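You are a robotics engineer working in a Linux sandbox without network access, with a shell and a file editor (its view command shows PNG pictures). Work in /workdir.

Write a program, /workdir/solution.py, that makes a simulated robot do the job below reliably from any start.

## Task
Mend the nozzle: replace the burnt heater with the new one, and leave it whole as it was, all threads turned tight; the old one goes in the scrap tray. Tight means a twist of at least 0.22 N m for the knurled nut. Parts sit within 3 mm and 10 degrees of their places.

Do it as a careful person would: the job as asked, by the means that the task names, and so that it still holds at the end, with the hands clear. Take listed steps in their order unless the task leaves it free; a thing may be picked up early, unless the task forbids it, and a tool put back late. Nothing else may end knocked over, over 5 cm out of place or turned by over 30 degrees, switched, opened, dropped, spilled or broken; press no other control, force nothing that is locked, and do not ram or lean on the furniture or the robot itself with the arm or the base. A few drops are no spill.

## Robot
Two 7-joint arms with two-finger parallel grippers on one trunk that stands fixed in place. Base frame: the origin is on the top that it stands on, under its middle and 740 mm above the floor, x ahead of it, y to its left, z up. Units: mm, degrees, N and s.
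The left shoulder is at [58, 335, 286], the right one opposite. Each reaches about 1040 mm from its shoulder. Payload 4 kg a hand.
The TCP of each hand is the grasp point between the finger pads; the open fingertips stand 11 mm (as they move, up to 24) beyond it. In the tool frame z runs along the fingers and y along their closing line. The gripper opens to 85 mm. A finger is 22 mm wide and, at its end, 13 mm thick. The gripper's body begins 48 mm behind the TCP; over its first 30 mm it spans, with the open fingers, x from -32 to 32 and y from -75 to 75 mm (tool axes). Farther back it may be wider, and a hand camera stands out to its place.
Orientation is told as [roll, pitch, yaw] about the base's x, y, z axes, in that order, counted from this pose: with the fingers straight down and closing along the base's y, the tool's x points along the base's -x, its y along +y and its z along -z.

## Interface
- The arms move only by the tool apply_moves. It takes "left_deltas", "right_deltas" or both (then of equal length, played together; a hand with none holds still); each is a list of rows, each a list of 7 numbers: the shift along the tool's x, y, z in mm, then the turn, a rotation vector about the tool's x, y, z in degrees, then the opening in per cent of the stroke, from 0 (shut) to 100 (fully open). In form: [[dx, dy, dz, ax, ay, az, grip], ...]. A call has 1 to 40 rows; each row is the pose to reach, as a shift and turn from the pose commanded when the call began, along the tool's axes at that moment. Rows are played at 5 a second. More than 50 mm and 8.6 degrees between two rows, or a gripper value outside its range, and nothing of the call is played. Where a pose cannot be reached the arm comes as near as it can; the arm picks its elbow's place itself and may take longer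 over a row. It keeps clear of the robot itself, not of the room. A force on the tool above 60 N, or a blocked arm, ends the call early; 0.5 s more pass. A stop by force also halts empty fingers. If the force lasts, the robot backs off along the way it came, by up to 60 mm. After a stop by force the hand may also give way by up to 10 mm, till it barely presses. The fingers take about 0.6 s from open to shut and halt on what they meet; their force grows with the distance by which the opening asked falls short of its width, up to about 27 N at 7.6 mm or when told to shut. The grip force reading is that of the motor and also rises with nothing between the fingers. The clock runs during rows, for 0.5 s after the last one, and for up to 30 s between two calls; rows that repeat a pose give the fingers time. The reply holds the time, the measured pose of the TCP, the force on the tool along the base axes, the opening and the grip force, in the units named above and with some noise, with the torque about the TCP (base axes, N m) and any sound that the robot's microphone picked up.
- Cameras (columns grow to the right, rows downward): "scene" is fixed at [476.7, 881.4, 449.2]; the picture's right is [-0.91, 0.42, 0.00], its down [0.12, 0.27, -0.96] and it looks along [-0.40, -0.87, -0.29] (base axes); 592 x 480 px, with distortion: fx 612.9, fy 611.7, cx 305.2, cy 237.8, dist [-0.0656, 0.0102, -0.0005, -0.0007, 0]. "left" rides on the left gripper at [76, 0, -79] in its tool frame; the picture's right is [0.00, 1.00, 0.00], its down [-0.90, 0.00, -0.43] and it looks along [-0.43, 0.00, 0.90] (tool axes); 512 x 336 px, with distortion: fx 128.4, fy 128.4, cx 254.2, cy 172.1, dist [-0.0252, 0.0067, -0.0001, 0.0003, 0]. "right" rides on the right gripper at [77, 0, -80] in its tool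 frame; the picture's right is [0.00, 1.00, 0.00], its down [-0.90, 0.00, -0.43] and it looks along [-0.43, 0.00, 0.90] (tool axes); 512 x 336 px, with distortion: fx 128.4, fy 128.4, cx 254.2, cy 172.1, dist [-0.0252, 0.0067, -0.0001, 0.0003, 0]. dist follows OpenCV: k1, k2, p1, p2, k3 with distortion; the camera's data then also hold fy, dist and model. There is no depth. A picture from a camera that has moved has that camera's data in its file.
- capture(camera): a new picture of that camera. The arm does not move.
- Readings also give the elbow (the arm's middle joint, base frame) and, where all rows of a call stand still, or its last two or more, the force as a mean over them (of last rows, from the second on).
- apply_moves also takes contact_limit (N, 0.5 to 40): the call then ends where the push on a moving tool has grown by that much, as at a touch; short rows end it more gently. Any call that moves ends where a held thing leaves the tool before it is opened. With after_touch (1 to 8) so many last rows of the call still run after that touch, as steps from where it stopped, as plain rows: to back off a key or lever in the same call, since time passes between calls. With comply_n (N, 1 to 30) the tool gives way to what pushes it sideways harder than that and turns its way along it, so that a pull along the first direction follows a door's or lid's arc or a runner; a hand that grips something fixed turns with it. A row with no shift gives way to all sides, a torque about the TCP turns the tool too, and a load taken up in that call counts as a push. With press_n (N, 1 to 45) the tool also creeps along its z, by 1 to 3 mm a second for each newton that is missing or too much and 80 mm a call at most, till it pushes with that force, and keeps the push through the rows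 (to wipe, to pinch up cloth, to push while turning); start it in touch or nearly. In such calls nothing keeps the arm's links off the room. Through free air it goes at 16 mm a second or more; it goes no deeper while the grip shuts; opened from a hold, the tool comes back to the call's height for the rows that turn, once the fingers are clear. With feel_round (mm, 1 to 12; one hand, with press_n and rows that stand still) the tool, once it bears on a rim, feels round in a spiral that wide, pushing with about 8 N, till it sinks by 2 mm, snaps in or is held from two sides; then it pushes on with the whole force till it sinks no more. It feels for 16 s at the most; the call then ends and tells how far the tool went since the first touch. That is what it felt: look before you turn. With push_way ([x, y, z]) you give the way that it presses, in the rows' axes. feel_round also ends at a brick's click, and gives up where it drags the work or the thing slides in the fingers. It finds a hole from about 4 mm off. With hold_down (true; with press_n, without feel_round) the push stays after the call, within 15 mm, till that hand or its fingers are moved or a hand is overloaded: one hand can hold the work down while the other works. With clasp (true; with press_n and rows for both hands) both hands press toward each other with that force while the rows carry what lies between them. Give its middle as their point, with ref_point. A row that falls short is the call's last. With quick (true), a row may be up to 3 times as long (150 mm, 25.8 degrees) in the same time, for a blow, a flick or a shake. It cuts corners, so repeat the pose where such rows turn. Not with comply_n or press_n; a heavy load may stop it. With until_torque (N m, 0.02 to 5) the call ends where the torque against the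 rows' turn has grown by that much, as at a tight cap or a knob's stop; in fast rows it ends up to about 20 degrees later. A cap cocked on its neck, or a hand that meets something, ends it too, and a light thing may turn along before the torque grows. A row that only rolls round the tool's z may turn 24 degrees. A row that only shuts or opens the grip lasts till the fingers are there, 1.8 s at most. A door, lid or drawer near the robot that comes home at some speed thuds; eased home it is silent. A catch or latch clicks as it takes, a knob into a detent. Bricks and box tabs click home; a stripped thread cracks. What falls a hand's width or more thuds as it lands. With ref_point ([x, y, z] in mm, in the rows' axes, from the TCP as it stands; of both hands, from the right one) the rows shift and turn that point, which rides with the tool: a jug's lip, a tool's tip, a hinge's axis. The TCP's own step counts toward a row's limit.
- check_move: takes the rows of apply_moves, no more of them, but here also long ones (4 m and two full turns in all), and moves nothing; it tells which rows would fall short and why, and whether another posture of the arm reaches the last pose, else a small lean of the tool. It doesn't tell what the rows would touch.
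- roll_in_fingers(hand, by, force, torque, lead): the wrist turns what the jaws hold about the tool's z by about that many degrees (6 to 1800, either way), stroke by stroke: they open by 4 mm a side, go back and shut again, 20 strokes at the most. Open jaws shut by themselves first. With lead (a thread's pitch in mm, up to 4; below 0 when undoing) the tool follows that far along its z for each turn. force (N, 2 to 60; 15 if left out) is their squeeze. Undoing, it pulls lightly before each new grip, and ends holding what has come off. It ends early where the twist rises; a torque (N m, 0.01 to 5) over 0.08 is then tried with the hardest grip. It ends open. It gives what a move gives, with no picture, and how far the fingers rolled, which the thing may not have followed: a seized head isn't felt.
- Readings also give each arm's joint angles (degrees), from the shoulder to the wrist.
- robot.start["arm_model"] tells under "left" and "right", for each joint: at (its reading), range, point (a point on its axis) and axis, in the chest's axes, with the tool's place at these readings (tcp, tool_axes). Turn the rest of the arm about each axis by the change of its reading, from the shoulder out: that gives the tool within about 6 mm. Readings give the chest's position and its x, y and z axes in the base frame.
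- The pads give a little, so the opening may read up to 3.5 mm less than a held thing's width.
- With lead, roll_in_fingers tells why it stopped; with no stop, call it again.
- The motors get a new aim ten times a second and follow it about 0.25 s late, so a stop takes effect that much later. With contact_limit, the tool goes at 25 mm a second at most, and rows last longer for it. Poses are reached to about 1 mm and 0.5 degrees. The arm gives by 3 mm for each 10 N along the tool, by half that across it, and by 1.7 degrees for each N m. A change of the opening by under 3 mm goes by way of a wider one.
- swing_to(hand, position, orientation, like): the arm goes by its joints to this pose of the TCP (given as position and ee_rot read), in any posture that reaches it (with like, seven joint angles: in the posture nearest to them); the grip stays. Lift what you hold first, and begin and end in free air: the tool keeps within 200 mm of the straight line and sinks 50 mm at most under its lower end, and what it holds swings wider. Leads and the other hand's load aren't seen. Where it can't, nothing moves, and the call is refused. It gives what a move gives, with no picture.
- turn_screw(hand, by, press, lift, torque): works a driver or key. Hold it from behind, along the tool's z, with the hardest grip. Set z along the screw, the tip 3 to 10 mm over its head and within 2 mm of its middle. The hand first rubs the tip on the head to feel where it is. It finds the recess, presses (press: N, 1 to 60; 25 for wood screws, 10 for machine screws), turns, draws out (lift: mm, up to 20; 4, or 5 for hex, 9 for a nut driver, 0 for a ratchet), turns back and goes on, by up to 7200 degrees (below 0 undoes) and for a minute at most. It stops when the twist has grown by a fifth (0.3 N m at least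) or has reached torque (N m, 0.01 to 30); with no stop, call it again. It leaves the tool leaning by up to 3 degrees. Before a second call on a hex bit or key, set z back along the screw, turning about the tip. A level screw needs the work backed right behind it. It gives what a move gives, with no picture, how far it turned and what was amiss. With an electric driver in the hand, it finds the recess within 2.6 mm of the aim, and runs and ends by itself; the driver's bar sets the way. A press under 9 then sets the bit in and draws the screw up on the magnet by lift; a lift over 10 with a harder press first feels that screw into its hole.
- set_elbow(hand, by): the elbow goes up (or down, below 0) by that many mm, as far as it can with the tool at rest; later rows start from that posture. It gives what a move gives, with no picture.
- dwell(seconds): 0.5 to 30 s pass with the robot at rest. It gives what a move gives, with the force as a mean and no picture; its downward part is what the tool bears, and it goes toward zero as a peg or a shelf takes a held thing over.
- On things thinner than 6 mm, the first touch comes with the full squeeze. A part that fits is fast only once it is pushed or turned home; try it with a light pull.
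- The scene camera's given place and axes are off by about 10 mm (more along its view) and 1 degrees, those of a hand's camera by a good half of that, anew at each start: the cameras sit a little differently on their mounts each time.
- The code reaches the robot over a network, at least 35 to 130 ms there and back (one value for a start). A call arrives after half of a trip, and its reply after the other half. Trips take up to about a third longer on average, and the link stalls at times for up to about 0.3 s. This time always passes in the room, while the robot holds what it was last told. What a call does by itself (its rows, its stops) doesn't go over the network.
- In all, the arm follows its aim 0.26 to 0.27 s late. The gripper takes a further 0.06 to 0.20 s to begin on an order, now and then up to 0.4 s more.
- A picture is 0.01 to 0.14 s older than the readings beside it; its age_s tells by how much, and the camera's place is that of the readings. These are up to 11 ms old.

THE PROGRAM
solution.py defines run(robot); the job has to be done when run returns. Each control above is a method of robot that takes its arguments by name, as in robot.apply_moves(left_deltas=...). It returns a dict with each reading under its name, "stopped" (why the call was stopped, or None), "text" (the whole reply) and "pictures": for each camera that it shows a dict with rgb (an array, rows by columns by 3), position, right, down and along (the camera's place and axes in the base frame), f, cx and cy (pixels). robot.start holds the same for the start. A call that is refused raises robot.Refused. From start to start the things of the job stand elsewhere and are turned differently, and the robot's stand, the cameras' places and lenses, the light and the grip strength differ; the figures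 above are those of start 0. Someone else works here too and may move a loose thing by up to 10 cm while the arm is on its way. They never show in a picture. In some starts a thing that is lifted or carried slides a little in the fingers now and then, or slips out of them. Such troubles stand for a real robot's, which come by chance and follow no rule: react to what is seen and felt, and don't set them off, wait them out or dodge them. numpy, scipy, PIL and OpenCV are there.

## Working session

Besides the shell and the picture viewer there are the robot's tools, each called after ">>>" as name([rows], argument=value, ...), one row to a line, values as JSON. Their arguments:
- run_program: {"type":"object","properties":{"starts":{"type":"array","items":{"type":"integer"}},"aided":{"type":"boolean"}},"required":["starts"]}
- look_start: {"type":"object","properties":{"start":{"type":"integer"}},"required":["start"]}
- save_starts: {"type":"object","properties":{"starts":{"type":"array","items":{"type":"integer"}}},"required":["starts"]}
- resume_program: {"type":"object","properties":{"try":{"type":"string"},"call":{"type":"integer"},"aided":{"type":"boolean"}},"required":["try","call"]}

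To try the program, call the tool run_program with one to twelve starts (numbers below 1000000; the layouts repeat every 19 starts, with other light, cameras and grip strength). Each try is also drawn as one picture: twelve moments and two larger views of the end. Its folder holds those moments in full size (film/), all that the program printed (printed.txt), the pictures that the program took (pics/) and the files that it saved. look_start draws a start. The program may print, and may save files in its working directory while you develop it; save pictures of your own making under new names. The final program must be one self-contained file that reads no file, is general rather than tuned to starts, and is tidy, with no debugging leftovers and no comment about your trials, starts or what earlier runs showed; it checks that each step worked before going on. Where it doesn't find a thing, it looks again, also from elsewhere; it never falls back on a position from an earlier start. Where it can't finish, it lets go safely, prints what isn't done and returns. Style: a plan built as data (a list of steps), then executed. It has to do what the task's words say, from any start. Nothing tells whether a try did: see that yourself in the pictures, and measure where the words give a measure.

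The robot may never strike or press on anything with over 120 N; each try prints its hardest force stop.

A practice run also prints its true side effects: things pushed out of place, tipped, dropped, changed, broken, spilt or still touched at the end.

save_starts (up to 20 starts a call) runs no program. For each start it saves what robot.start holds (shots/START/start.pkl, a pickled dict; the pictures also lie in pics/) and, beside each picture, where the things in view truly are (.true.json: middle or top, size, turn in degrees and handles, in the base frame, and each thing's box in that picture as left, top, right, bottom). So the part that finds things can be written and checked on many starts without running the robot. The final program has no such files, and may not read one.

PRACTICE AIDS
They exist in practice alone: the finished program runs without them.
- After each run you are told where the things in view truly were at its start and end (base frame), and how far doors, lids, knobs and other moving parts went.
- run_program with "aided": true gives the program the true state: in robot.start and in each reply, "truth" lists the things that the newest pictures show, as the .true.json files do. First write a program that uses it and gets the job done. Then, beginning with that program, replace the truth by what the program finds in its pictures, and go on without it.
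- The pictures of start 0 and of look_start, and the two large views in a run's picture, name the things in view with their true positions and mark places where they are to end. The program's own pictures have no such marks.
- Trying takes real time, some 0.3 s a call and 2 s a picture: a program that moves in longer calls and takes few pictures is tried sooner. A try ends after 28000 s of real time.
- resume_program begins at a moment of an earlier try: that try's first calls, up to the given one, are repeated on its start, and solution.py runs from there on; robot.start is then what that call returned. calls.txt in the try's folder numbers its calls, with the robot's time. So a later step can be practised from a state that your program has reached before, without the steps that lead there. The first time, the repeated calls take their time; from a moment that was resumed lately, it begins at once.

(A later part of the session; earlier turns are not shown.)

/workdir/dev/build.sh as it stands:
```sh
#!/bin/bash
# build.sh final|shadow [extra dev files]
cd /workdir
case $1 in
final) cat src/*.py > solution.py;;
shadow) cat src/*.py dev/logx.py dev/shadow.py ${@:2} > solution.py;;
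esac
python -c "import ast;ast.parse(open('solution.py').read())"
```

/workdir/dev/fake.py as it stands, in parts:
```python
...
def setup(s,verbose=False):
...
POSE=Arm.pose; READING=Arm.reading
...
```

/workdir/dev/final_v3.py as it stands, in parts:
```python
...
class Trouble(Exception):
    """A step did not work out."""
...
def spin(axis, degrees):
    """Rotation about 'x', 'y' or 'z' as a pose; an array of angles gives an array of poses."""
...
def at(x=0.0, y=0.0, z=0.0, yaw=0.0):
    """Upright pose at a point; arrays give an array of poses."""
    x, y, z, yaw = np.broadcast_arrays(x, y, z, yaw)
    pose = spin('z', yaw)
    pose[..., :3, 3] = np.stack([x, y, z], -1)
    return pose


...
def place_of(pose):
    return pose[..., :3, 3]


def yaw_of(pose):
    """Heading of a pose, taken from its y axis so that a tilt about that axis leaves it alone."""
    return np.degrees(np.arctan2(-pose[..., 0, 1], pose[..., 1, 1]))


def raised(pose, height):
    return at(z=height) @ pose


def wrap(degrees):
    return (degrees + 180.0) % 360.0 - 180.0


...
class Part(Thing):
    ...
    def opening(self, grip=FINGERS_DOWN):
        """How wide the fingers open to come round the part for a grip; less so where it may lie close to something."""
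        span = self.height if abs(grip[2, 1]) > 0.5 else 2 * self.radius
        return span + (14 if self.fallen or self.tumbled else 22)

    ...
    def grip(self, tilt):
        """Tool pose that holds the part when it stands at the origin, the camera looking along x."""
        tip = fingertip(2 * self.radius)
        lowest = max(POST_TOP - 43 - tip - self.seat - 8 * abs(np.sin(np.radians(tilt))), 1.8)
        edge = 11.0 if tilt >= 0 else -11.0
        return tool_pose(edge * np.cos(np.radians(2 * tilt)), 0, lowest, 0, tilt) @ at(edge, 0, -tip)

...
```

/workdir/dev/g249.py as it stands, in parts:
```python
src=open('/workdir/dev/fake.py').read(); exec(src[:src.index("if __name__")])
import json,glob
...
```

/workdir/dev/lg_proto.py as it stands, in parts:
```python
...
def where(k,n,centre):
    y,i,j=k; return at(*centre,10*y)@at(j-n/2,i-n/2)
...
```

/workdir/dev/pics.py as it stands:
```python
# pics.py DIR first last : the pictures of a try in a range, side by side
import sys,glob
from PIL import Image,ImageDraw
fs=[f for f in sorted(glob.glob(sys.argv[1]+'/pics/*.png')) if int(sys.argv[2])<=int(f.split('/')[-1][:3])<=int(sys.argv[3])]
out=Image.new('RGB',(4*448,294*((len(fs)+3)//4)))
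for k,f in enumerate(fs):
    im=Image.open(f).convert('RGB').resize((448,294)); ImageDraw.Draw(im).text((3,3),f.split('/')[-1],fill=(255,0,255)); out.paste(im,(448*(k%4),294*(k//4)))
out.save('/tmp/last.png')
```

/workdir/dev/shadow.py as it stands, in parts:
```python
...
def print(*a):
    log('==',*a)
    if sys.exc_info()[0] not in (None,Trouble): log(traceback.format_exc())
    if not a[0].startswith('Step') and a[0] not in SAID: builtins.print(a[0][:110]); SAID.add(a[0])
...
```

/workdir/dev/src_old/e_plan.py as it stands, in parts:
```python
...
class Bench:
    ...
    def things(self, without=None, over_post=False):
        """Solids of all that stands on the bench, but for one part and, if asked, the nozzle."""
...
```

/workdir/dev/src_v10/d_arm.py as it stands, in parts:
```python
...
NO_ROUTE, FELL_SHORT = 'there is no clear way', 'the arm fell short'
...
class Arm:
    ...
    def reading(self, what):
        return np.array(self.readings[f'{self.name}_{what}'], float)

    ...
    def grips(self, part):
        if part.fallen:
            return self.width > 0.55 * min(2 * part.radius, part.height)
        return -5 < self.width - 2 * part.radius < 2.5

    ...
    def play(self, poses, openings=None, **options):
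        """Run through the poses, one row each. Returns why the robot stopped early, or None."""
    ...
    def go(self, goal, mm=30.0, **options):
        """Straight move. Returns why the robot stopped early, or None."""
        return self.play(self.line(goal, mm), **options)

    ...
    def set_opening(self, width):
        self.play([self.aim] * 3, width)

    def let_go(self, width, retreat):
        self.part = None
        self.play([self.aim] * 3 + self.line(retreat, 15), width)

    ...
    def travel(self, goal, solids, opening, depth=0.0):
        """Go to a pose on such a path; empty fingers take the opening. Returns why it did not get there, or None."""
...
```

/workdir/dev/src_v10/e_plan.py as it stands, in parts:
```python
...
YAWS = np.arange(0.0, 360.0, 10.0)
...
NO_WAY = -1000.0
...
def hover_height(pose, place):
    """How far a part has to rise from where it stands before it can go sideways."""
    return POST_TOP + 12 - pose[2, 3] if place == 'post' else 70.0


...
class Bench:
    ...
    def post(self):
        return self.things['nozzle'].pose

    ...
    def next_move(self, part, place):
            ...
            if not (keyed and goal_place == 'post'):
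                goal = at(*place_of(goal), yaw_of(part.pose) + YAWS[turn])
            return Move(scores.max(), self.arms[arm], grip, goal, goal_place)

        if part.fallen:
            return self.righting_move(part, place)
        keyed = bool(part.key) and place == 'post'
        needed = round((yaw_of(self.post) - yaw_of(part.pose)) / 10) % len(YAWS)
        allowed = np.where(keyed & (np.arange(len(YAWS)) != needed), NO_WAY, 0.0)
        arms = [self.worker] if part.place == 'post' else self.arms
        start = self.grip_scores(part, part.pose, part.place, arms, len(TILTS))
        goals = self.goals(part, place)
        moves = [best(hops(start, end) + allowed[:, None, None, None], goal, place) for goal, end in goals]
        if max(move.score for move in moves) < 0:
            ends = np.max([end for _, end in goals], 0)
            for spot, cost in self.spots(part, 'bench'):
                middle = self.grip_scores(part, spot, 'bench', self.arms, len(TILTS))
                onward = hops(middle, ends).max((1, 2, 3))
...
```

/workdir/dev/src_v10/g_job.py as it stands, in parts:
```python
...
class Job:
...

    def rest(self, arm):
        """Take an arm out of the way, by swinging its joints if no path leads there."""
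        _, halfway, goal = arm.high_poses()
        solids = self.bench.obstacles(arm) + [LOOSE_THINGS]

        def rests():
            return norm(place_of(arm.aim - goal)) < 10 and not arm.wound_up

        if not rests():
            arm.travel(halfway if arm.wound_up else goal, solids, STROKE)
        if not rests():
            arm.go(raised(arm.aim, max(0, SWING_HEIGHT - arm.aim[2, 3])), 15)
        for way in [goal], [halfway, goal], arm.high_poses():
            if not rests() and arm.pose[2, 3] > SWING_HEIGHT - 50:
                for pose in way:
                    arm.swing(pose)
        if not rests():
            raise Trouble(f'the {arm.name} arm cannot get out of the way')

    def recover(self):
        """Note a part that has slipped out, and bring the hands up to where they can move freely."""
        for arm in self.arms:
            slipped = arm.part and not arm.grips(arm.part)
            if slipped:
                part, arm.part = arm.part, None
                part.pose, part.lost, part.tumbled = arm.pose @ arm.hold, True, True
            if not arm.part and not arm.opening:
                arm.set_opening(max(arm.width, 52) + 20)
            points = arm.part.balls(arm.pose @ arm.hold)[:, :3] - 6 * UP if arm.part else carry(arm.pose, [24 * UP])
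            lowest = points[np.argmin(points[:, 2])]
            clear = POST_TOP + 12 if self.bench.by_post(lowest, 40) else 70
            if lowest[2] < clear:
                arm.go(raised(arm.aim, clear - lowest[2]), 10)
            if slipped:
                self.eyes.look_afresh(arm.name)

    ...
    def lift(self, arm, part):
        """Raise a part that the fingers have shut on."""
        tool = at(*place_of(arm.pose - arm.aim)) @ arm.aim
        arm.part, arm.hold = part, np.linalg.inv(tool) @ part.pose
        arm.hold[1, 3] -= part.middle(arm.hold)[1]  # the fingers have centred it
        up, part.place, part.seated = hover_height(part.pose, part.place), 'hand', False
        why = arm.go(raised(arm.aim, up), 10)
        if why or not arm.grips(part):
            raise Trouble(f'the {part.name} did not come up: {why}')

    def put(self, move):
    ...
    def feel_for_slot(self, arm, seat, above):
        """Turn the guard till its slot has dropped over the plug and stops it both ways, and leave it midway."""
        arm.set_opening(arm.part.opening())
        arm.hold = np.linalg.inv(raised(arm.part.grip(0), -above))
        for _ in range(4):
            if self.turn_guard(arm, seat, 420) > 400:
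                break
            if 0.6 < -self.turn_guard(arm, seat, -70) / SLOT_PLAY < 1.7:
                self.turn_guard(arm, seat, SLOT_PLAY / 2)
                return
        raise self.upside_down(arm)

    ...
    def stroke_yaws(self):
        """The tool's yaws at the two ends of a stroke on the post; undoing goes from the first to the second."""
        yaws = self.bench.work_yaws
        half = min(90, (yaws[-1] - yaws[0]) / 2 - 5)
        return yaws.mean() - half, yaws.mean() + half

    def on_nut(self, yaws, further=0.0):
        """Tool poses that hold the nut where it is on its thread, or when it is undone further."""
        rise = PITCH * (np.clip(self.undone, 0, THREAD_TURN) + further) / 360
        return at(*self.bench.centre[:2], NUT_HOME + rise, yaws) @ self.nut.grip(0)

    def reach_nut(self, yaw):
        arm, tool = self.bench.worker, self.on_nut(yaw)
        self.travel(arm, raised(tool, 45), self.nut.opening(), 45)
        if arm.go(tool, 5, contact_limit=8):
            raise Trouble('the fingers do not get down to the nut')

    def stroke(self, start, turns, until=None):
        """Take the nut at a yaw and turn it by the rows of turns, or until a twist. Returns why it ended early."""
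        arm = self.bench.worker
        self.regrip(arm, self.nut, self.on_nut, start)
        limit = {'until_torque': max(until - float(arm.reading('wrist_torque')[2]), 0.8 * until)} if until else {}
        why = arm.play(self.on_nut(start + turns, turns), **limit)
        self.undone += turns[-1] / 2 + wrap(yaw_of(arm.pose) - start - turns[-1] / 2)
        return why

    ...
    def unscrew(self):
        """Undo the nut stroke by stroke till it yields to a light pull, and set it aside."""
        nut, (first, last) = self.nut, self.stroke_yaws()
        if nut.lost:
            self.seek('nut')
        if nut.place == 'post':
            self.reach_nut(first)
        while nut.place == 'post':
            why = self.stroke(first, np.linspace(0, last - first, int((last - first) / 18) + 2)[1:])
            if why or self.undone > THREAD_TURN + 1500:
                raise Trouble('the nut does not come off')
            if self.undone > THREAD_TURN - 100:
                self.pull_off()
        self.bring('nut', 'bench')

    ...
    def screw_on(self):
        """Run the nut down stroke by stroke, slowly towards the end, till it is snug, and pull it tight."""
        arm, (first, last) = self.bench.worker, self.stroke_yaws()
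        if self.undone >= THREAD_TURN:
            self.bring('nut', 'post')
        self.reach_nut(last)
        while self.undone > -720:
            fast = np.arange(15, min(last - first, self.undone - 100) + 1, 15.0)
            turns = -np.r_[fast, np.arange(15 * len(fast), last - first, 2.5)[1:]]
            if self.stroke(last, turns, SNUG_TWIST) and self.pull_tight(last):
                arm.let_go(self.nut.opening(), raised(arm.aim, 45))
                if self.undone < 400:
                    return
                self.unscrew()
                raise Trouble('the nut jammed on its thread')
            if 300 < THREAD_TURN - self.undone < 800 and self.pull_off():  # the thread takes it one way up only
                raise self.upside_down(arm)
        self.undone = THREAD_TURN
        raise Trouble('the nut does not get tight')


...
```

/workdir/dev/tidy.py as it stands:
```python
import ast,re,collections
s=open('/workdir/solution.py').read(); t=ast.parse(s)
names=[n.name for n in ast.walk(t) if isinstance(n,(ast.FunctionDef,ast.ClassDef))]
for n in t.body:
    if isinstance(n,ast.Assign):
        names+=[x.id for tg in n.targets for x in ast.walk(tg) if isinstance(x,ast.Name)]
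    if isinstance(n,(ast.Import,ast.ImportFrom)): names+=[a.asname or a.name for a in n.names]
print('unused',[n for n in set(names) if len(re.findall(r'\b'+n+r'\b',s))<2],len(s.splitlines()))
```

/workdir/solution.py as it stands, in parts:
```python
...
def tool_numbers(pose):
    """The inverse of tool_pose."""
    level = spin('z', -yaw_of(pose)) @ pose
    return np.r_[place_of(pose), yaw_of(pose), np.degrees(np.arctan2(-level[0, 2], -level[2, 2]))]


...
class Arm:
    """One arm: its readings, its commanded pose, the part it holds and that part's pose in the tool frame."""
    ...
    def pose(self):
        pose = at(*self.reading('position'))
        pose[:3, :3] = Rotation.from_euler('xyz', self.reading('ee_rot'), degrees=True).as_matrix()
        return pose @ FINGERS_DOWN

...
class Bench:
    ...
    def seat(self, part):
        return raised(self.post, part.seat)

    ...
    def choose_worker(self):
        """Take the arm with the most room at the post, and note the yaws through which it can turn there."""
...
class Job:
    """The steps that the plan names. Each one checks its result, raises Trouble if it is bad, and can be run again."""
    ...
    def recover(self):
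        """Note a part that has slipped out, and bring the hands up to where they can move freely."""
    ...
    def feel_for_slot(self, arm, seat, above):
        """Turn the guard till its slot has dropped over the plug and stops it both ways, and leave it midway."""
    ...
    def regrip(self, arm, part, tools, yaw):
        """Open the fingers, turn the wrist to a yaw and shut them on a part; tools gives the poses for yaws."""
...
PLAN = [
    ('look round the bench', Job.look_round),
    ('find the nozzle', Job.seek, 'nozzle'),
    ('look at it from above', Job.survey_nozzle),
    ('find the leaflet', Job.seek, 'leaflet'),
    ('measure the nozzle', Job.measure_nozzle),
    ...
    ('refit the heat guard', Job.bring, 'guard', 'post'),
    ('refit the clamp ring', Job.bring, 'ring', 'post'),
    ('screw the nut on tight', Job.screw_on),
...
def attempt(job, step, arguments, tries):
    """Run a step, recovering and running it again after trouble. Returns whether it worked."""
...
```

```bash
cd /workdir && cat dev/ed.py && cat > dev/e11.py <<'EOF'
def sub(path, old, new):
    s = open(path).read(); assert s.count(old) == 1, (path, old, s.count(old)); open(path, 'w').write(s.replace(old, new))
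G, P, A = 'src/g_job.py', 'src/e_plan.py', 'src/d_arm.py'
sub(A, '''    def let_go(self, width, retreat):''', '''    def unwind(self):
        """Turn the wrist back if it is at the end of its range."""
        roll = self.reading('joint angles')[6]
        if abs(roll) > 168:
            self.go(self.aim @ spin('z', -40 * self.side * np.sign(roll)), contact_limit=10)

    def let_go(self, width, retreat):''')
sub(G, '''                arm.set_opening(max(arm.width, 52) + 20)
''', '''                arm.set_opening(max(arm.width, 52) + 20)
            arm.unwind()
''')
sub(G, '''    def rest(self, arm):''', '''    def reach_down(self, part, tool, depth):
        """Bring the worker's open fingers down round a part that is on the post."""
        arm = self.bench.worker
        self.travel(arm, raised(tool, depth), part.opening(), depth)
        if arm.go(tool, 5, contact_limit=8):
            self.bench.barred.append((arm, tool))
            raise Trouble(f'the fingers do not get down to the {part.name}')

    def rest(self, arm):''')
sub(G, '''    def reach_nut(self, yaw):
        arm, tool = self.bench.worker, self.on_nut(yaw)
        self.travel(arm, raised(tool, 45), self.nut.opening(), 45)
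        if arm.go(tool, 5, contact_limit=8):
            raise Trouble('the fingers do not get down to the nut')

''', '')
sub(G, "self.reach_nut(first)", "self.reach_down(nut, self.on_nut(first), 45)")
sub(G, "self.reach_nut(last)", "self.reach_down(self.nut, self.on_nut(last), 45)")
sub(G, '''        arm.set_opening(arm.part.opening())
        arm.hold = np.linalg.inv(raised(arm.part.grip(0), -above))
''', '''        guard, yaws, up = arm.part, self.bench.work_yaws, hover_height(seat, 'post')
        if abs(wrap(yaw_of(arm.aim) - yaws.mean())) > np.ptp(yaws) / 2 + 5:  # the wrist has no room to turn from here
            guard.pose, guard.place = raised(seat, above), 'post'
            arm.let_go(guard.opening(), raised(arm.aim, up))
            self.reach_down(guard, at(*place_of(seat), yaws.mean()) @ guard.grip(0), up)
            arm.part, guard.place = guard, 'hand'
        arm.set_opening(guard.opening())
        arm.hold = np.linalg.inv(raised(guard.grip(0), -above))
''')
sub(G, '''        if why or not arm.grips(part):
            raise Trouble(f'the fingers missed the {part.name}: {why}')
''', '''        self.bench.barred += [(arm, way[-1])] * bool(why)
        if why or not arm.grips(part):
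            raise Trouble(f'the fingers missed the {part.name}: {why}')
''')
sub(G, '''        """The tool's yaws at the two ends of a stroke on the post; undoing goes from the first to the second."""
        yaws = self.bench.work_yaws
        half = min(90, (yaws[-1] - yaws[0]) / 2 - 5)
''', '''        """The tool's yaws at the start and end of an undoing stroke, which shortens each time the arm falls short."""
        yaws = self.bench.work_yaws
        half = max(min(90, np.ptp(yaws) / 2 - 5) - 6 * len(self.bench.barred), 20)
''')
sub(G, '''        why = arm.play(self.on_nut(start + turns, turns), **limit)
''', '''        why = arm.play(self.on_nut(start + turns, turns), **limit)
        self.bench.barred += [(arm, arm.aim)] * (why == FELL_SHORT)
''')
sub(P, '''        allowed = np.where(keyed & (np.arange(len(YAWS)) != needed), NO_WAY, 0.0)
''', '''        amiss = NO_WAY if keyed else -8.0 * (place == 'post' and part.name == 'ring')
        allowed = np.where(np.arange(len(YAWS)) == needed, 0.0, amiss)
''')
EOF
python dev/e11.py && diff <(cat src/*.py) dev/final_v3.py; sed -n 1,200p dev/fake.py
```

```text
def sub(f,a,b,n=1):
    f='/workdir/'+(f if '.' in f else 'src/'+f+'.py'); s=open(f).read(); assert s.count(a)>=1,(f,a); assert n==0 or s.count(a)==n,(f,a,s.count(a)); open(f,'w').write(s.replace(a,b))
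def between(f,a,b,new):
    f='/workdir/'+(f if '.' in f else 'src/'+f+'.py'); s=open(f).read(); i=s.index(a); j=s.index(b,i) if b else len(s); open(f,'w').write(s[:i]+new+s[j:])
705,710d704
<     def unwind(self):
<         """Turn the wrist back if it is at the end of its range."""
<         roll = self.reading('joint angles')[6]
<         if abs(roll) > 168:
<             self.go(self.aim @ spin('z', -40 * self.side * np.sign(roll)), contact_limit=10)
< 
1063,1064c1057
<         amiss = NO_WAY if keyed else -8.0 * (place == 'post' and part.name == 'ring')
<         allowed = np.where(np.arange(len(YAWS)) == needed, 0.0, amiss)
---
>         allowed = np.where(keyed & (np.arange(len(YAWS)) != needed), NO_WAY, 0.0)
1320,1327d1312
<     def reach_down(self, part, tool, depth):
<         """Bring the worker's open fingers down round a part that is on the post."""
<         arm = self.bench.worker
<         self.travel(arm, raised(tool, depth), part.opening(), depth)
<         if arm.go(tool, 5, contact_limit=8):
<             self.bench.barred.append((arm, tool))
<             raise Trouble(f'the fingers do not get down to the {part.name}')
< 
1356d1340
<             arm.unwind()
1587,1594c1571,1572
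<         guard, yaws, up = arm.part, self.bench.work_yaws, hover_height(seat, 'post')
<         if abs(wrap(yaw_of(arm.aim) - yaws.mean())) > np.ptp(yaws) / 2 + 5:  # the wrist has no room to turn from here
<             guard.pose, guard.place = raised(seat, above), 'post'
<             arm.let_go(guard.opening(), raised(arm.aim, up))
<             self.reach_down(guard, at(*place_of(seat), yaws.mean()) @ guard.grip(0), up)
<             arm.part, guard.place = guard, 'hand'
<         arm.set_opening(guard.opening())
<         arm.hold = np.linalg.inv(raised(guard.grip(0), -above))
---
>         arm.set_opening(arm.part.opening())
>         arm.hold = np.linalg.inv(raised(arm.part.grip(0), -above))
1614d1591
<         self.bench.barred += [(arm, way[-1])] * bool(why)
1621c1598
<         """The tool's yaws at the start and end of an undoing stroke, which shortens each time the arm falls short."""
---
>         """The tool's yaws at the two ends of a stroke on the post; undoing goes from the first to the second."""
1623c1600
<         half = max(min(90, np.ptp(yaws) / 2 - 5) - 6 * len(self.bench.barred), 20)
---
>         half = min(90, (yaws[-1] - yaws[0]) / 2 - 5)
1630a1608,1613
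>     def reach_nut(self, yaw):
>         arm, tool = self.bench.worker, self.on_nut(yaw)
>         self.travel(arm, raised(tool, 45), self.nut.opening(), 45)
>         if arm.go(tool, 5, contact_limit=8):
>             raise Trouble('the fingers do not get down to the nut')
> 
1637d1619
<         self.bench.barred += [(arm, arm.aim)] * (why == FELL_SHORT)
1656c1638
<             self.reach_down(nut, self.on_nut(first), 45)
---
>             self.reach_nut(first)
1677c1659
<         self.reach_down(self.nut, self.on_nut(last), 45)
---
>         self.reach_nut(last)
# kinematic stand-in for the robot, with true poses for eyes: checks the job's logic and planning offline
exec(open('/workdir/dev/vlib.py').read())
TN={'scrap tray':'scrap tray','leaflet':'leaflet','nozzle':'knurled nut','new heater':'heater'}
def true_pose(T,n):
    t=T[TN[n]]
    if n=='scrap tray': return at(*t.get('top',t.get('centre'))[:2],0,t['yaw'])
    if n=='leaflet': return at(*t['centre'][:2],0,t['yaw'])@at(0,-96.5,0)
    return at(*t['centre'][:2],0,t['yaw']-90)@at(-11.5*(n=='new heater'))
class R:
    Refused=KeyError
def setup(s,verbose=False):
    d=SURVEY[s]; T=truth(d); r=R(); r.start=pickle.load(open(d+'/start.pkl','rb')); J=Job(r); J.rows=0; J.parks=[]; J.T=T
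    Arm.pose=property(lambda a:a.aim); Arm.width=property(lambda a:a.opening); Arm.grips=lambda a,p:True; Arm.can_follow=lambda *a:True
    def play(a,poses,openings=None,**k):
        a.rows(poses,0); a.aim=poses[-1]; J.rows+=len(poses)+2.5
        if openings is not None: a.opening=float(np.ravel(openings)[-1]) or 41.
        if 'until_torque' in k and J.undone<50: a.aim=poses[0]; return 'stop'
        if k.get('contact_limit')==5 and J.undone<1440: return 'stop'
    Arm.play=play; Arm.reading=lambda a,w,f=READING:np.array([0,0,999.]) if w=='elbow' else np.ones(7) if w=='joint angles' else f(a,w)
    for a in J.arms: a.aim=a.rest_pose()
    E=J.eyes
    class V: pass
    def look(c):
        v=V(); a=[a for a in J.arms if a.name==c][0]; v.frame=a.aim@CAMERA; E.views.append(v)
        if verbose and len(E.views)>1: print('  look',c,tool_numbers(a.aim))
    E.look=look
    def locate(th,around,insist): th.pose=true_pose(T,th.name) if th.pose is None else th.pose; th.lost=False; J.bench.ground+=[th.middle(th.pose)]*isinstance(th,Part)
    E.locate=locate; E.confirm=lambda th:True; E.check_hold=lambda a:None; E.with_plug=lambda *a:None
    E.measure_nozzle=lambda c:E.mounts.update({c:0})
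    def lower(a,g): a.aim=g@np.linalg.inv(a.hold); J.rows+=25; return 0
    J.lower=lower; J.feel_for_fork=J.feel_for_slot=lambda *a:None
    def td(a,g): a.aim=g; J.rows+=20; return 0
    Arm.touch_down=td
    put=J.put
    def put2(m):
        if verbose or m.score<6 or m.arm is not J.bench.worker: print('  ',m.arm.part.name,m.place,m.arm.name,'%.0f'%m.score,tool_numbers(m.arm.aim),tool_numbers(m.goal@m.grip))
        if m.place=='bench': J.parks.append('%s(%.0f,%.0f|%.0f)'%(m.arm.part.name[:2],*place_of(np.linalg.inv(J.bench.post)@m.goal)[:2],m.score))
        put(m)
    J.put=put2
    return J,r
np.set_printoptions(precision=0)
POSE=Arm.pose; READING=Arm.reading
if __name__=='__main__':
  for s in (map(int,sys.argv[1:]) if sys.argv[1:] else sorted(SURVEY)):
    Arm.pose=POSE; J,r=setup(s,len(sys.argv)>1); t=time.time()
    for title,step,*args in PLAN[1:]:
        if not attempt(J,step,args,4): print('FAIL',title); break
    print(s,J.bench.worker.name,J.bench.work_yaws[[0,-1]],J.bench.centre[:2],'rows',J.rows,'%.0fs'%(time.time()-t),*J.parks,flush=True)
```

```bash
cd /workdir && export OMP_NUM_THREADS=1 && (python dev/fake.py > /tmp/fake_v4.txt 2>&1 &) ; cat > dev/p11.py <<'EOF'

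np.set_printoptions(suppress=True,precision=1,linewidth=200)
def st(a,tag=''):
    print(tag,'t',a.readings['time_s'],'pose',tool_numbers(a.pose),'q',a.reading('joint angles'),'elbow',a.reading('elbow'),'w',a.width)
def run(robot):
    J=Job(robot); B=J.bench; a,o=J.arms
    T=B.things
    T['nozzle'].pose=at(170,-250,0,-180); T['scrap tray'].pose=at(150,30,0,-93); T['leaflet'].pose=at(383,-387,0,-87)@at(0,-96.5,0)
    for n in('nozzle','scrap tray','leaflet'): T[n].lost=False
    B.choose_worker()
    g=T['guard']; a.opening=a.width; a.part=g; g.place='hand'; g.lost=False; g.pose=B.seat(g); a.hold=np.linalg.inv(g.grip(0))
    a.aim=at(*place_of(a.pose)[:2],50,yaw_of(a.pose))@g.grip(0)
    st(a,'start')
    c=place_of(a.pose); seat=at(c[0],c[1],50,-180)
    tg=J.turn_guard
    def tg2(*k):
        r=tg(*k); st(a,f'turn {k[2]} -> {r:.1f}'); return r
    J.turn_guard=tg2
    rd=J.reach_down
    def rd2(*k):
        st(a,'before reach'); rd(*k); st(a,'after reach')
    J.reach_down=rd2
    J.feel_for_slot(a,seat,0)
    a.let_go(g.opening(),raised(a.aim,114)); g.place='post'; g.pose=seat; st(a,'done')
    # back to yaw 340 and into the end stop, then recover
    J.reach_down(g,at(c[0],c[1],50,340)@g.grip(0),114)
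    tools=lambda yaws: at(c[0],c[1],50,yaws)@g.grip(0)
    try: J.regrip(a,g,tools,B.work_yaws.mean()-9)
    except Trouble as t: print(t)
    st(a,'stuck')
    J.recover(); st(a,'recovered')
    J.rest(a); st(a,'rest')
EOF
cat src/*.py dev/p11.py > solution.py
```

```text
(no output)
```

>>> resume_program(try="056_start261", call=202)

```text
start 261: the program ran to its end; ended at 605 s after 26 calls; force stops 0; side effects: none; picture: runs/059_start261/film.png
truly, at the start (base frame, mm): heater middle [135.0, -548.0, 25.0], turned -22.0 degrees; heat guard middle [170.0, -250.0, 80.0], turned -90.0 degrees; clamp ring middle [170.0, -250.0, 115.0], turned -90.0 degrees; knurled nut middle [170.0, -250.0, 126.0], turned -90.0 degrees; burnt heater middle [158.0, -250.0, 75.0], turned -90.0 degrees; scrap tray top [150.0, 30.0, 4.0], turned -93.0 degrees; resin remover can middle [595.0, 130.0, 91.0], turned -78.0 degrees; leaflet middle [383.0, -387.0, 133.0], turned -87.0 degrees; small spares carton middle [580.0, 270.0, 28.0], turned -97.0 degrees
truly, at the end (base frame, mm): heater middle [159.0, -250.0, 75.0], turned -92.0 degrees; heat guard middle [171.0, -250.0, 80.0], turned -89.0 degrees; clamp ring middle [86.0, -143.0, 5.0], turned -100.0 degrees; knurled nut middle [170.0, -131.0, 8.0], turned -57.0 degrees; burnt heater middle [138.0, 32.0, 29.0], turned -91.0 degrees; scrap tray top [150.0, 30.0, 4.0], turned -93.0 degrees
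start t 520.0 pose [ 170.5 -250.6  108.8  -19.6   -0.7] q [ 58.4  56.5 -46.8  69.4  41.1  69.8  94.4] elbow [249.3  33.9 521.4] w 74.4
before reach t 522.9 pose [ 168.3 -250.7  222.6  -19.7   -0.7] q [ 59.7  50.  -49.2  59.2  36.3  83.9  99.1] elbow [228.1  60.8 557.6] w 74.4
after reach t 535.5 pose [ 170.5 -250.8  109.2 -160.5    0.4] q [  78.1   48.1   -2.4   70.1    2.6   61.6 -100.5] elbow [131.   26.4 568.3] w 74.4
turn 420 -> 20.9 t 547.9 pose [ 170.7 -248.5  110.  -165.     0.4] q [  72.9   48.8  -12.8   69.9   11.3   62.6 -101.7] elbow [160.2  30.3 561.2] w 52.0
turn -70 -> -30.3 t 558.7 pose [ 170.  -251.5  109.3 -164.3   -0.3] q [ 80.9  48.1   3.7  69.9  -3.4  62.  -92.5] elbow [116.2  21.  567.3] w 52.1
turn 16.5 -> 16.5 t 564.0 pose [ 170.  -250.8  109.1 -151.7    0.3] q [  82.9   48.1    7.2   70.1   -5.7   62.1 -103.7] elbow [104.5  18.9 566.5] w 52.1
done t 567.2 pose [ 170.1 -249.5  223.3 -151.7    0.3] q [  82.8   42.     7.7   60.1   -5.    78.1 -104.4] elbow [102.   49.1 596.8] w 74.2
before reach t 567.2 pose [ 170.1 -249.5  223.3 -151.7    0.3] q [  82.8   42.     7.7   60.1   -5.    78.1 -104.4] elbow [102.   49.1 596.8] w 74.2
after reach t 581.0 pose [ 170.4 -251.1  110.5  -19.8   -0.1] q [ 61.4  54.5 -39.1  68.4  33.8  68.4  99.1] elbow [226.7  32.  536.3] w 74.2
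the fingers missed the guard: the arm fell short
stuck t 584.8 pose [ 170.5 -250.1  109.2 -116.7   -0.1] q [  52.6   86.3 -107.2   68.7   92.9  107.2  175.4] elbow [324.9   6.  316.9] w 65.4
recovered t 590.1 pose [ 170.  -250.9  188.3  -76.9    0.1] q [ 53.   71.8 -94.7  61.6  75.9 102.7 140. ] elbow [308.1  20.7 420.5] w 85.3
rest t 605.3 pose [-31.3 669.8 451.  -89.9  -0.1] q [-156.3   15.1  -70.1   72.4   14.4  102.1   -0.2] elbow [-40.  362.2 694.8] w 85.3
```

```bash
cd /workdir && cp dev/final_v3.py solution.py; cat runs/059_start261/printed.txt | cut -c1-300; cat /tmp/fake_v4.txt
```

```text
start t 520.0 pose [ 170.5 -250.6  108.8  -19.6   -0.7] q [ 58.4  56.5 -46.8  69.4  41.1  69.8  94.4] elbow [249.3  33.9 521.4] w 74.4
before reach t 522.9 pose [ 168.3 -250.7  222.6  -19.7   -0.7] q [ 59.7  50.  -49.2  59.2  36.3  83.9  99.1] elbow [228.1  60.8 557.6] w 74.4
after reach t 535.5 pose [ 170.5 -250.8  109.2 -160.5    0.4] q [  78.1   48.1   -2.4   70.1    2.6   61.6 -100.5] elbow [131.   26.4 568.3] w 74.4
turn 420 -> 20.9 t 547.9 pose [ 170.7 -248.5  110.  -165.     0.4] q [  72.9   48.8  -12.8   69.9   11.3   62.6 -101.7] elbow [160.2  30.3 561.2] w 52.0
turn -70 -> -30.3 t 558.7 pose [ 170.  -251.5  109.3 -164.3   -0.3] q [ 80.9  48.1   3.7  69.9  -3.4  62.  -92.5] elbow [116.2  21.  567.3] w 52.1
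turn 16.5 -> 16.5 t 564.0 pose [ 170.  -250.8  109.1 -151.7    0.3] q [  82.9   48.1    7.2   70.1   -5.7   62.1 -103.7] elbow [104.5  18.9 566.5] w 52.1
done t 567.2 pose [ 170.1 -249.5  223.3 -151.7    0.3] q [  82.8   42.     7.7   60.1   -5.    78.1 -104.4] elbow [102.   49.1 596.8] w 74.2
before reach t 567.2 pose [ 170.1 -249.5  223.3 -151.7    0.3] q [  82.8   42.     7.7   60.1   -5.    78.1 -104.4] elbow [102.   49.1 596.8] w 74.2
after reach t 581.0 pose [ 170.4 -251.1  110.5  -19.8   -0.1] q [ 61.4  54.5 -39.1  68.4  33.8  68.4  99.1] elbow [226.7  32.  536.3] w 74.2
the fingers missed the guard: the arm fell short
stuck t 584.8 pose [ 170.5 -250.1  109.2 -116.7   -0.1] q [  52.6   86.3 -107.2   68.7   92.9  107.2  175.4] elbow [324.9   6.  316.9] w 65.4
recovered t 590.1 pose [ 170.  -250.9  188.3  -76.9    0.1] q [ 53.   71.8 -94.7  61.6  75.9 102.7 140. ] elbow [308.1  20.7 420.5] w 85.3
rest t 605.3 pose [-31.3 669.8 451.  -89.9  -0.1] q [-156.3   15.1  -70.1   72.4   14.4  102.1   -0.2] elbow [-40.  362.2 694.8] w 85.3
0 right [130. 390.] [ 80. 100.] rows 1993.0 2s nu(-108,96|27) ri(60,96|16) gu(48,-120|12)
1 left [330. 590.] [ 170. -150.] rows 1985.0 3s nu(0,-120|29) ri(108,-0|24) gu(-84,-108|25)
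   new heater bench right -25 [  62. -502.  127.   50.  -30.] [  -3. -185.   57.  -40.  -30.]
2 left [160. 240.] [ 170. -250.] rows 2748.5 8s nu(0,-120|30) ri(84,-108|24) gu(-60,-156|21) ne(168,-60|-25)
3 left [160. 240.] [ 170. -250.] rows 2449.5 6s nu(-108,0|30) ri(-96,-96|24) gu(-96,-180|22)
4 left [330. 590.] [ 170. -150.] rows 2022.0 3s nu(0,-120|29) ri(-36,120|24) gu(-72,-144|25)
5 left [330. 590.] [ 170. -150.] rows 1999.0 3s nu(-96,84|29) ri(108,-0|24) gu(-96,-96|25)
6 right [130. 390.] [130. 150.] rows 2038.0 3s nu(-108,0|30) ri(48,-120|20) gu(-156,60|22)
7 right [130. 390.] [130. 100.] rows 1909.0 3s nu(-96,84|29) ri(36,-120|17) gu(-120,12|25)
   new heater post right 3 [ 114.   18.  129. -140.   -0.] [170. 250. 109. -96.  -0.]
8 right [120. 200.] [170. 250.] rows 2394.5 4s nu(-108,36|30) ri(-108,-48|24) gu(-72,120|25)
9 right [120. 200.] [170. 250.] rows 2465.5 4s nu(-36,120|29) ri(24,168|22) gu(-84,180|22)
10 right [130. 390.] [ 80. 100.] rows 2002.0 3s nu(-96,84|29) ri(72,108|19) gu(-120,156|12)
   new heater post left 3 [  97. -226.  129. -150.   -0.] [ 120. -100.  109.   74.   -0.]
11 left [330. 590.] [ 120. -100.] rows 2002.0 3s nu(-72,144|28) ri(108,48|20) gu(-72,228|25)
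12 right [140. 400.] [ 80. 150.] rows 1992.0 3s nu(84,-132|22) ri(-96,96|9) gu(-96,24|17)
13 right [120. 260.] [130. 200.] rows 2219.0 4s nu(-108,-36|29) ri(24,-144|22) gu(-84,-108|22)
   new heater bench left -23 [ 142. -530.  125.   70.   45.] [  10. -189.   55.   10.   45.]
14 left [160. 240.] [ 170. -250.] rows 2567.5 8s nu(0,-120|30) ri(84,-108|24) gu(-72,-120|18) ne(168,-60|-23)
15 left [330. 590.] [ 120. -100.] rows 1945.0 3s nu(-36,120|29) ri(-84,216|21) gu(-12,-120|22)
16 right [130. 390.] [ 30. 100.] rows 2043.0 11s nu(-36,120|25) ri(108,-24|17) gu(-180,-180|18)
17 left [330. 590.] [ 120. -100.] rows 1921.0 3s nu(-108,36|30) ri(-120,120|23) gu(-72,-120|25)
18 left [340. 600.] [ 230. -250.] rows 1983.0 3s nu(0,120|29) ri(-108,48|24) gu(-84,132|24)
```

```bash
cd /workdir && export OMP_NUM_THREADS=1 && cat > dev/t.py <<'EOF'
__name__='x'
exec(open('/workdir/dev/fake.py').read())
rng=np.random.default_rng(1)
for s in sorted(SURVEY):
    Arm.pose=POSE; J,r=setup(s); out=[]
    put=J.put
    def put3(m,put=put):
        if m.place=='post' and m.arm.part.name in('ring','guard'):
            y=yaw_of(m.goal@m.grip); W=J.bench.work_yaws
            out.append('%s turn %.0f score %.0f %s'%(m.arm.part.name,wrap(yaw_of(m.goal)-yaw_of(J.bench.post)),m.score,'OUT' if abs(wrap(y-W.mean()))>np.ptp(W)/2+5 else ''))
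        elif m.arm.part.name=='ring': out.append('ring>bench')
        put(m)
    J.put=put3
    for title,step,*args in PLAN[1:]:
        if 'refit the clamp' in title and s%2: 
            g=J.bench.things['ring']; g.pose=g.pose@at(yaw=rng.uniform(0,360))
        if not attempt(J,step,args,4): print('FAIL',title); break
    print(s,out,flush=True)
EOF
python dev/t.py 2>&1 | grep -v '^  '; bash dev/build.sh final; cp solution.py dev/final_v4.py; python dev/tidy.py
```

```text
0 ['ring>bench', 'guard turn 0 score 19 ', 'ring turn 0 score 25 ']
1 ['ring>bench', 'guard turn 0 score 25 ', 'ring turn 4 score 22 ']
2 ['ring>bench', 'guard turn 0 score 24 ', 'ring turn 0 score 24 ']
3 ['ring>bench', 'guard turn 0 score 25 ', 'ring turn 2 score 22 ']
4 ['ring>bench', 'guard turn 0 score 25 ', 'ring turn 0 score 25 ']
5 ['ring>bench', 'guard turn 0 score 25 ', 'ring turn 2 score 24 ']
6 ['ring>bench', 'guard turn 0 score 25 ', 'ring turn 0 score 25 ']
7 ['ring>bench', 'guard turn 0 score 25 ', 'ring turn 2 score 17 ']
8 ['ring>bench', 'guard turn 0 score 25 ', 'ring turn 0 score 24 ']
9 ['ring>bench', 'guard turn 0 score 25 ', 'ring turn 2 score 21 ']
10 ['ring>bench', 'guard turn 0 score 14 ', 'ring turn 0 score 25 ']
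11 ['ring>bench', 'guard turn 0 score 25 ', 'ring turn 2 score 18 ']
12 ['ring>bench', 'guard turn 0 score 19 ', 'ring turn 0 score 9 ']
13 ['ring>bench', 'guard turn 0 score 23 ', 'ring turn -2 score 19 ']
14 ['ring>bench', 'guard turn 0 score 23 ', 'ring turn 0 score 24 ']
15 ['ring>bench', 'guard turn 0 score 24 ', 'ring turn -3 score 23 ']
16 ['ring>bench', 'guard turn 0 score 19 ', 'ring turn 0 score 22 ']
17 ['ring>bench', 'guard turn 0 score 25 ', 'ring turn -2 score 23 ']
18 ['ring>bench', 'guard turn 0 score 25 ', 'ring turn 0 score 24 ']
unused [] 1735
```

>>> run_program(starts=[268,269,274,277,279,280])

```text
start 268: the program ran to its end; ended at 842 s after 343 calls; force stops 0; side effects: none; picture: runs/060_start268/film.png
truly, at the start (base frame, mm): heater middle [54.0, -498.0, 25.0], turned -82.0 degrees; heat guard middle [170.0, -250.0, 80.0], turned -90.0 degrees; clamp ring middle [170.0, -250.0, 115.0], turned -90.0 degrees; knurled nut middle [170.0, -250.0, 126.0], turned -90.0 degrees; scrap tray top [150.0, 30.0, 4.0], turned -93.0 degrees; leaflet middle [387.0, -261.0, 133.0], turned -89.0 degrees; resin remover can middle [595.0, 130.0, 91.0], turned -78.0 degrees
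truly, at the end (base frame, mm): heat guard middle [169.0, -250.0, 80.0], turned -87.0 degrees; clamp ring middle [171.0, -250.0, 114.0], turned 145.0 degrees; knurled nut middle [170.0, -250.0, 126.0], turned -128.0 degrees; burnt heater middle [140.0, 33.0, 29.0], turned -86.0 degrees; scrap tray top [150.0, 32.0, 4.0], turned -94.0 degrees
Step 1: look round the bench.
Step 2: find the nozzle.
Step 3: look at it from above.
Step 4: find the leaflet.
Step 5: measure the nozzle.
Step 6: find the scrap tray.
Step 7: find the new heater.
Step 8: unscrew the nut and set it aside.
Step 9: set the clamp ring aside.
Step 10: set the heat guard aside.
Trouble: the guard did not come up: stopped in row 12 (left hand): the arm was blocked (hand on something outside); the commanded pose is now the measured one.
Step 11: put the burnt heater in the scrap tray.
Step 12: fit the new heater.
Trouble: the fingers missed the new heater.
Step 13: refit the heat guard.
Step 14: refit the clamp ring.
Trouble: the left arm did not get there: stopped in row 8 (left hand): the held thing left the tool; the commanded pose is now the measured one.
Step 15: screw the nut on tight.
Step 16: take the hands away.
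The nozzle is mended.

start 269: the program ran to its end; ended at 651 s after 267 calls; force stops 0; side effects: none; picture: runs/060_start269/film.png
truly, at the start (base frame, mm): heater middle [40.0, -173.0, 25.0], turned -24.0 degrees; heat guard middle [170.0, -250.0, 80.0], turned -90.0 degrees; clamp ring middle [170.0, -250.0, 115.0], turned -90.0 degrees; knurled nut middle [170.0, -250.0, 126.0], turned -90.0 degrees; burnt heater middle [158.0, -250.0, 75.0], turned -90.0 degrees; scrap tray top [150.0, 30.0, 4.0], turned -93.0 degrees; resin remover can middle [595.0, 130.0, 91.0], turned -78.0 degrees; leaflet middle [442.0, -266.0, 133.0], turned -99.0 degrees
truly, at the end (base frame, mm): heat guard middle [169.0, -250.0, 80.0], turned -89.0 degrees; clamp ring middle [170.0, -250.0, 114.0], turned -95.0 degrees; knurled nut middle [170.0, -250.0, 126.0], turned -135.0 degrees; burnt heater middle [137.0, 32.0, 29.0], turned -90.0 degrees; scrap tray top [150.0, 30.0, 4.0], turned -93.0 degrees
Step 1: look round the bench.
Step 2: find the nozzle.
Step 3: look at it from above.
Step 4: find the leaflet.
Step 5: measure the nozzle.
Step 6: find the scrap tray.
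Step 7: find the new heater.
Step 8: unscrew the nut and set it aside.
Step 9: set the clamp ring aside.
Step 10: set the heat guard aside.
Step 11: put the burnt heater in the scrap tray.
Step 12: fit the new heater.
Step 13: refit the heat guard.
Step 14: refit the clamp ring.
Step 15: screw the nut on tight.
Step 16: take the hands away.
The nozzle is mended.

start 274: the program ran to its end; ended at 813 s after 332 calls; force stops 0; side effects: none; picture: runs/060_start274/film.png
truly, at the start (base frame, mm): heater middle [106.0, 26.0, 25.0], turned -134.0 degrees; heat guard middle [170.0, 250.0, 80.0], turned -90.0 degrees; clamp ring middle [170.0, 250.0, 115.0], turned -90.0 degrees; knurled nut middle [170.0, 250.0, 126.0], turned -90.0 degrees; burnt heater middle [158.0, 250.0, 75.0], turned -90.0 degrees; scrap tray top [150.0, 530.0, 4.0], turned -93.0 degrees; leaflet middle [494.0, 342.0, 133.0], turned -74.0 degrees; resin remover can middle [595.0, 630.0, 91.0], turned -78.0 degrees; scrap tray middle [150.0, 530.0, 15.0], turned -93.0 degrees
truly, at the end (base frame, mm): heater middle [158.0, 251.0, 75.0], turned -91.0 degrees; heat guard middle [169.0, 251.0, 80.0], turned -86.0 degrees; clamp ring middle [170.0, 250.0, 114.0], turned -90.0 degrees; knurled nut middle [170.0, 250.0, 126.0], turned -77.0 degrees; burnt heater middle [140.0, 535.0, 29.0], turned -109.0 degrees; scrap tray top [150.0, 530.0, 4.0], turned -93.0 degrees
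Step 1: look round the bench.
Step 2: find the nozzle.
Step 3: look at it from above.
Step 4: find the leaflet.
Step 5: measure the nozzle.
Step 6: find the scrap tray.
Step 7: find the new heater.
Step 8: unscrew the nut and set it aside.
Step 9: set the clamp ring aside.
Step 10: set the heat guard aside.
Step 11: put the burnt heater in the scrap tray.
Trouble: the burnt heater did not come up: stopped in row 12 (right hand): the arm was blocked (hand on something outside); the commanded pose is now the measured one.
Step 12: fit the new heater.
Trouble: there is no clear way on for the new heater.
Trouble: the new heater did not come up: None.
Step 13: refit the heat guard.
Step 14: refit the clamp ring.
Step 15: screw the nut on tight.
Step 16: take the hands away.
The nozzle is mended.

start 277: the program ran to its end; ended at 588 s after 243 calls; force stops 0; side effects: none; picture: runs/060_start277/film.png
truly, at the start (base frame, mm): heater middle [105.0, -234.0, 25.0], turned 46.0 degrees; heat guard middle [120.0, -100.0, 80.0], turned -90.0 degrees; clamp ring middle [120.0, -100.0, 115.0], turned -90.0 degrees; knurled nut middle [120.0, -100.0, 126.0], turned -90.0 degrees; burnt heater middle [108.0, -100.0, 75.0], turned -90.0 degrees; scrap tray top [100.0, 180.0, 4.0], turned -93.0 degrees; leaflet middle [344.0, -180.0, 133.0], turned -75.0 degrees; resin remover can middle [545.0, 280.0, 91.0], turned -78.0 degrees
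truly, at the end (base frame, mm): heater middle [108.0, -100.0, 75.0], turned -92.0 degrees; heat guard middle [120.0, -102.0, 80.0], turned -90.0 degrees; clamp ring middle [120.0, -100.0, 114.0], turned -92.0 degrees; knurled nut middle [120.0, -100.0, 126.0], turned 28.0 degrees; burnt heater middle [88.0, 181.0, 29.0], turned -90.0 degrees; scrap tray top [100.0, 180.0, 4.0], turned -93.0 degrees
Step 1: look round the bench.
Step 2: find the nozzle.
Step 3: look at it from above.
Step 4: find the leaflet.
Step 5: measure the nozzle.
Step 6: find the scrap tray.
Step 7: find the new heater.
Step 8: unscrew the nut and set it aside.
Step 9: set the clamp ring aside.
Step 10: set the heat guard aside.
Step 11: put the burnt heater in the scrap tray.
Step 12: fit the new heater.
Step 13: refit the heat guard.
Step 14: refit the clamp ring.
Trouble: the fingers missed the ring.
Step 15: screw the nut on tight.
Step 16: take the hands away.
The nozzle is mended.

start 279: the program ran to its end; ended at 582 s after 247 calls; force stops 0; side effects: none; picture: runs/060_start279/film.png
truly, at the start (base frame, mm): heater middle [171.0, 355.0, 25.0], turned -155.0 degrees; heat guard middle [130.0, 200.0, 80.0], turned 90.0 degrees; clamp ring middle [130.0, 200.0, 115.0], turned 90.0 degrees; knurled nut middle [130.0, 200.0, 126.0], turned 90.0 degrees; burnt heater middle [142.0, 200.0, 75.0], turned 90.0 degrees; scrap tray top [150.0, -80.0, 4.0], turned 87.0 degrees; scrap tray middle [150.0, -80.0, 15.0], turned 87.0 degrees
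truly, at the end (base frame, mm): heater middle [142.0, 200.0, 75.0], turned 89.0 degrees; heat guard middle [131.0, 200.0, 80.0], turned 94.0 degrees; clamp ring middle [130.0, 199.0, 114.0], turned 93.0 degrees; knurled nut middle [130.0, 200.0, 126.0], turned -85.0 degrees; burnt heater middle [161.0, -80.0, 29.0], turned 100.0 degrees; scrap tray top [150.0, -80.0, 4.0], turned 87.0 degrees
Step 1: look round the bench.
Step 2: find the nozzle.
Step 3: look at it from above.
Step 4: find the leaflet.
Step 5: measure the nozzle.
Step 6: find the scrap tray.
Step 7: find the new heater.
Step 8: unscrew the nut and set it aside.
Step 9: set the clamp ring aside.
Step 10: set the heat guard aside.
Step 11: put the burnt heater in the scrap tray.
Step 12: fit the new heater.
Trouble: the right arm did not get there: there is no clear way.
Trouble: the right arm did not get there: there is no clear way.
Trouble: the fingers missed the new heater.
Step 13: refit the heat guard.
Step 14: refit the clamp ring.
Step 15: screw the nut on tight.
Step 16: take the hands away.
The nozzle is mended.

start 280: the program ran to its end; ended at 1076 s after 416 calls; force stops 0; side effects: none; picture: runs/060_start280/film.png
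truly, at the start (base frame, mm): heater middle [135.0, -548.0, 25.0], turned -22.0 degrees; heat guard middle [170.0, -250.0, 80.0], turned -90.0 degrees; clamp ring middle [170.0, -250.0, 115.0], turned -90.0 degrees; knurled nut middle [170.0, -250.0, 126.0], turned -90.0 degrees; burnt heater middle [158.0, -250.0, 75.0], turned -90.0 degrees; scrap tray top [150.0, 30.0, 4.0], turned -93.0 degrees; leaflet middle [383.0, -386.0, 133.0], turned -87.0 degrees; resin remover can middle [595.0, 130.0, 91.0], turned -78.0 degrees
truly, at the end (base frame, mm): heat guard middle [170.0, -251.0, 80.0], turned -89.0 degrees; clamp ring middle [170.0, -251.0, 114.0], turned -90.0 degrees; knurled nut middle [170.0, -250.0, 126.0], turned -139.0 degrees; burnt heater middle [140.0, 32.0, 29.0], turned -90.0 degrees; scrap tray top [150.0, 30.0, 4.0], turned -93.0 degrees
Step 1: look round the bench.
Step 2: find the nozzle.
Step 3: look at it from above.
Step 4: find the leaflet.
Step 5: measure the nozzle.
Step 6: find the scrap tray.
Step 7: find the new heater.
Step 8: unscrew the nut and set it aside.
Step 9: set the clamp ring aside.
Step 10: set the heat guard aside.
Step 11: put the burnt heater in the scrap tray.
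Step 12: fit the new heater.
Trouble: the new heater slipped out of the fingers.
Step 13: refit the heat guard.
Trouble: the guard did not come up: stopped in row 7 (left hand): the held thing left the tool; the commanded pose is now the measured one.
Trouble: there is no clear way on for the guard.
Step 14: refit the clamp ring.
Step 15: screw the nut on tight.
Trouble: the nut did not come up: stopped in row 7 (left hand): the held thing left the tool; the commanded pose is now the measured one.
Step 16: take the hands away.
The nozzle is mended.
```

```bash
cd /workdir; for s in 268 274; do ls runs/060_start$s/pics | grep png | tr '\n' ' '; echo; done; grep -rl "arm was blocked" runs/*/printed.txt runs/*/log.txt | tr '\n' ' '; python dev/pics.py runs/060_start268 130 400
```

```text
000_left.png 000_right.png 000_scene.png 004_right.png 006_right.png 011_left.png 013_left.png 016_left.png 017_scene.png 023_left.png 027_left.png 030_left.png 036_left.png 041_left.png 045_left.png 054_right.png 058_right.png 124_left.png 128_left.png 139_left.png 144_left.png 155_left.png 158_left.png 169_left.png 174_left.png 185_left.png 189_left.png 197_right.png 202_right.png 205_right.png 213_left.png 221_left.png 225_left.png 230_left.png 237_left.png 248_left.png 255_left.png 274_left.png 283_left.png 286_left.png 289_left.png 294_left.png 301_left.png 311_left.png 318_left.png 
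000_left.png 000_right.png 000_scene.png 004_left.png 006_left.png 011_right.png 013_right.png 016_right.png 017_scene.png 023_right.png 028_right.png 033_right.png 038_right.png 042_right.png 046_right.png 051_right.png 114_right.png 118_right.png 129_right.png 134_right.png 145_right.png 149_right.png 162_right.png 165_right.png 176_right.png 181_right.png 193_right.png 200_right.png 203_right.png 211_left.png 219_left.png 223_left.png 230_right.png 233_right.png 237_right.png 245_right.png 258_right.png 265_right.png 285_right.png 292_right.png 299_right.png 307_right.png 
runs/026_start1/printed.txt runs/060_start268/printed.txt runs/060_start274/printed.txt runs/026_start1/log.txt runs/034_start205/log.txt 
```

View /tmp/last.png

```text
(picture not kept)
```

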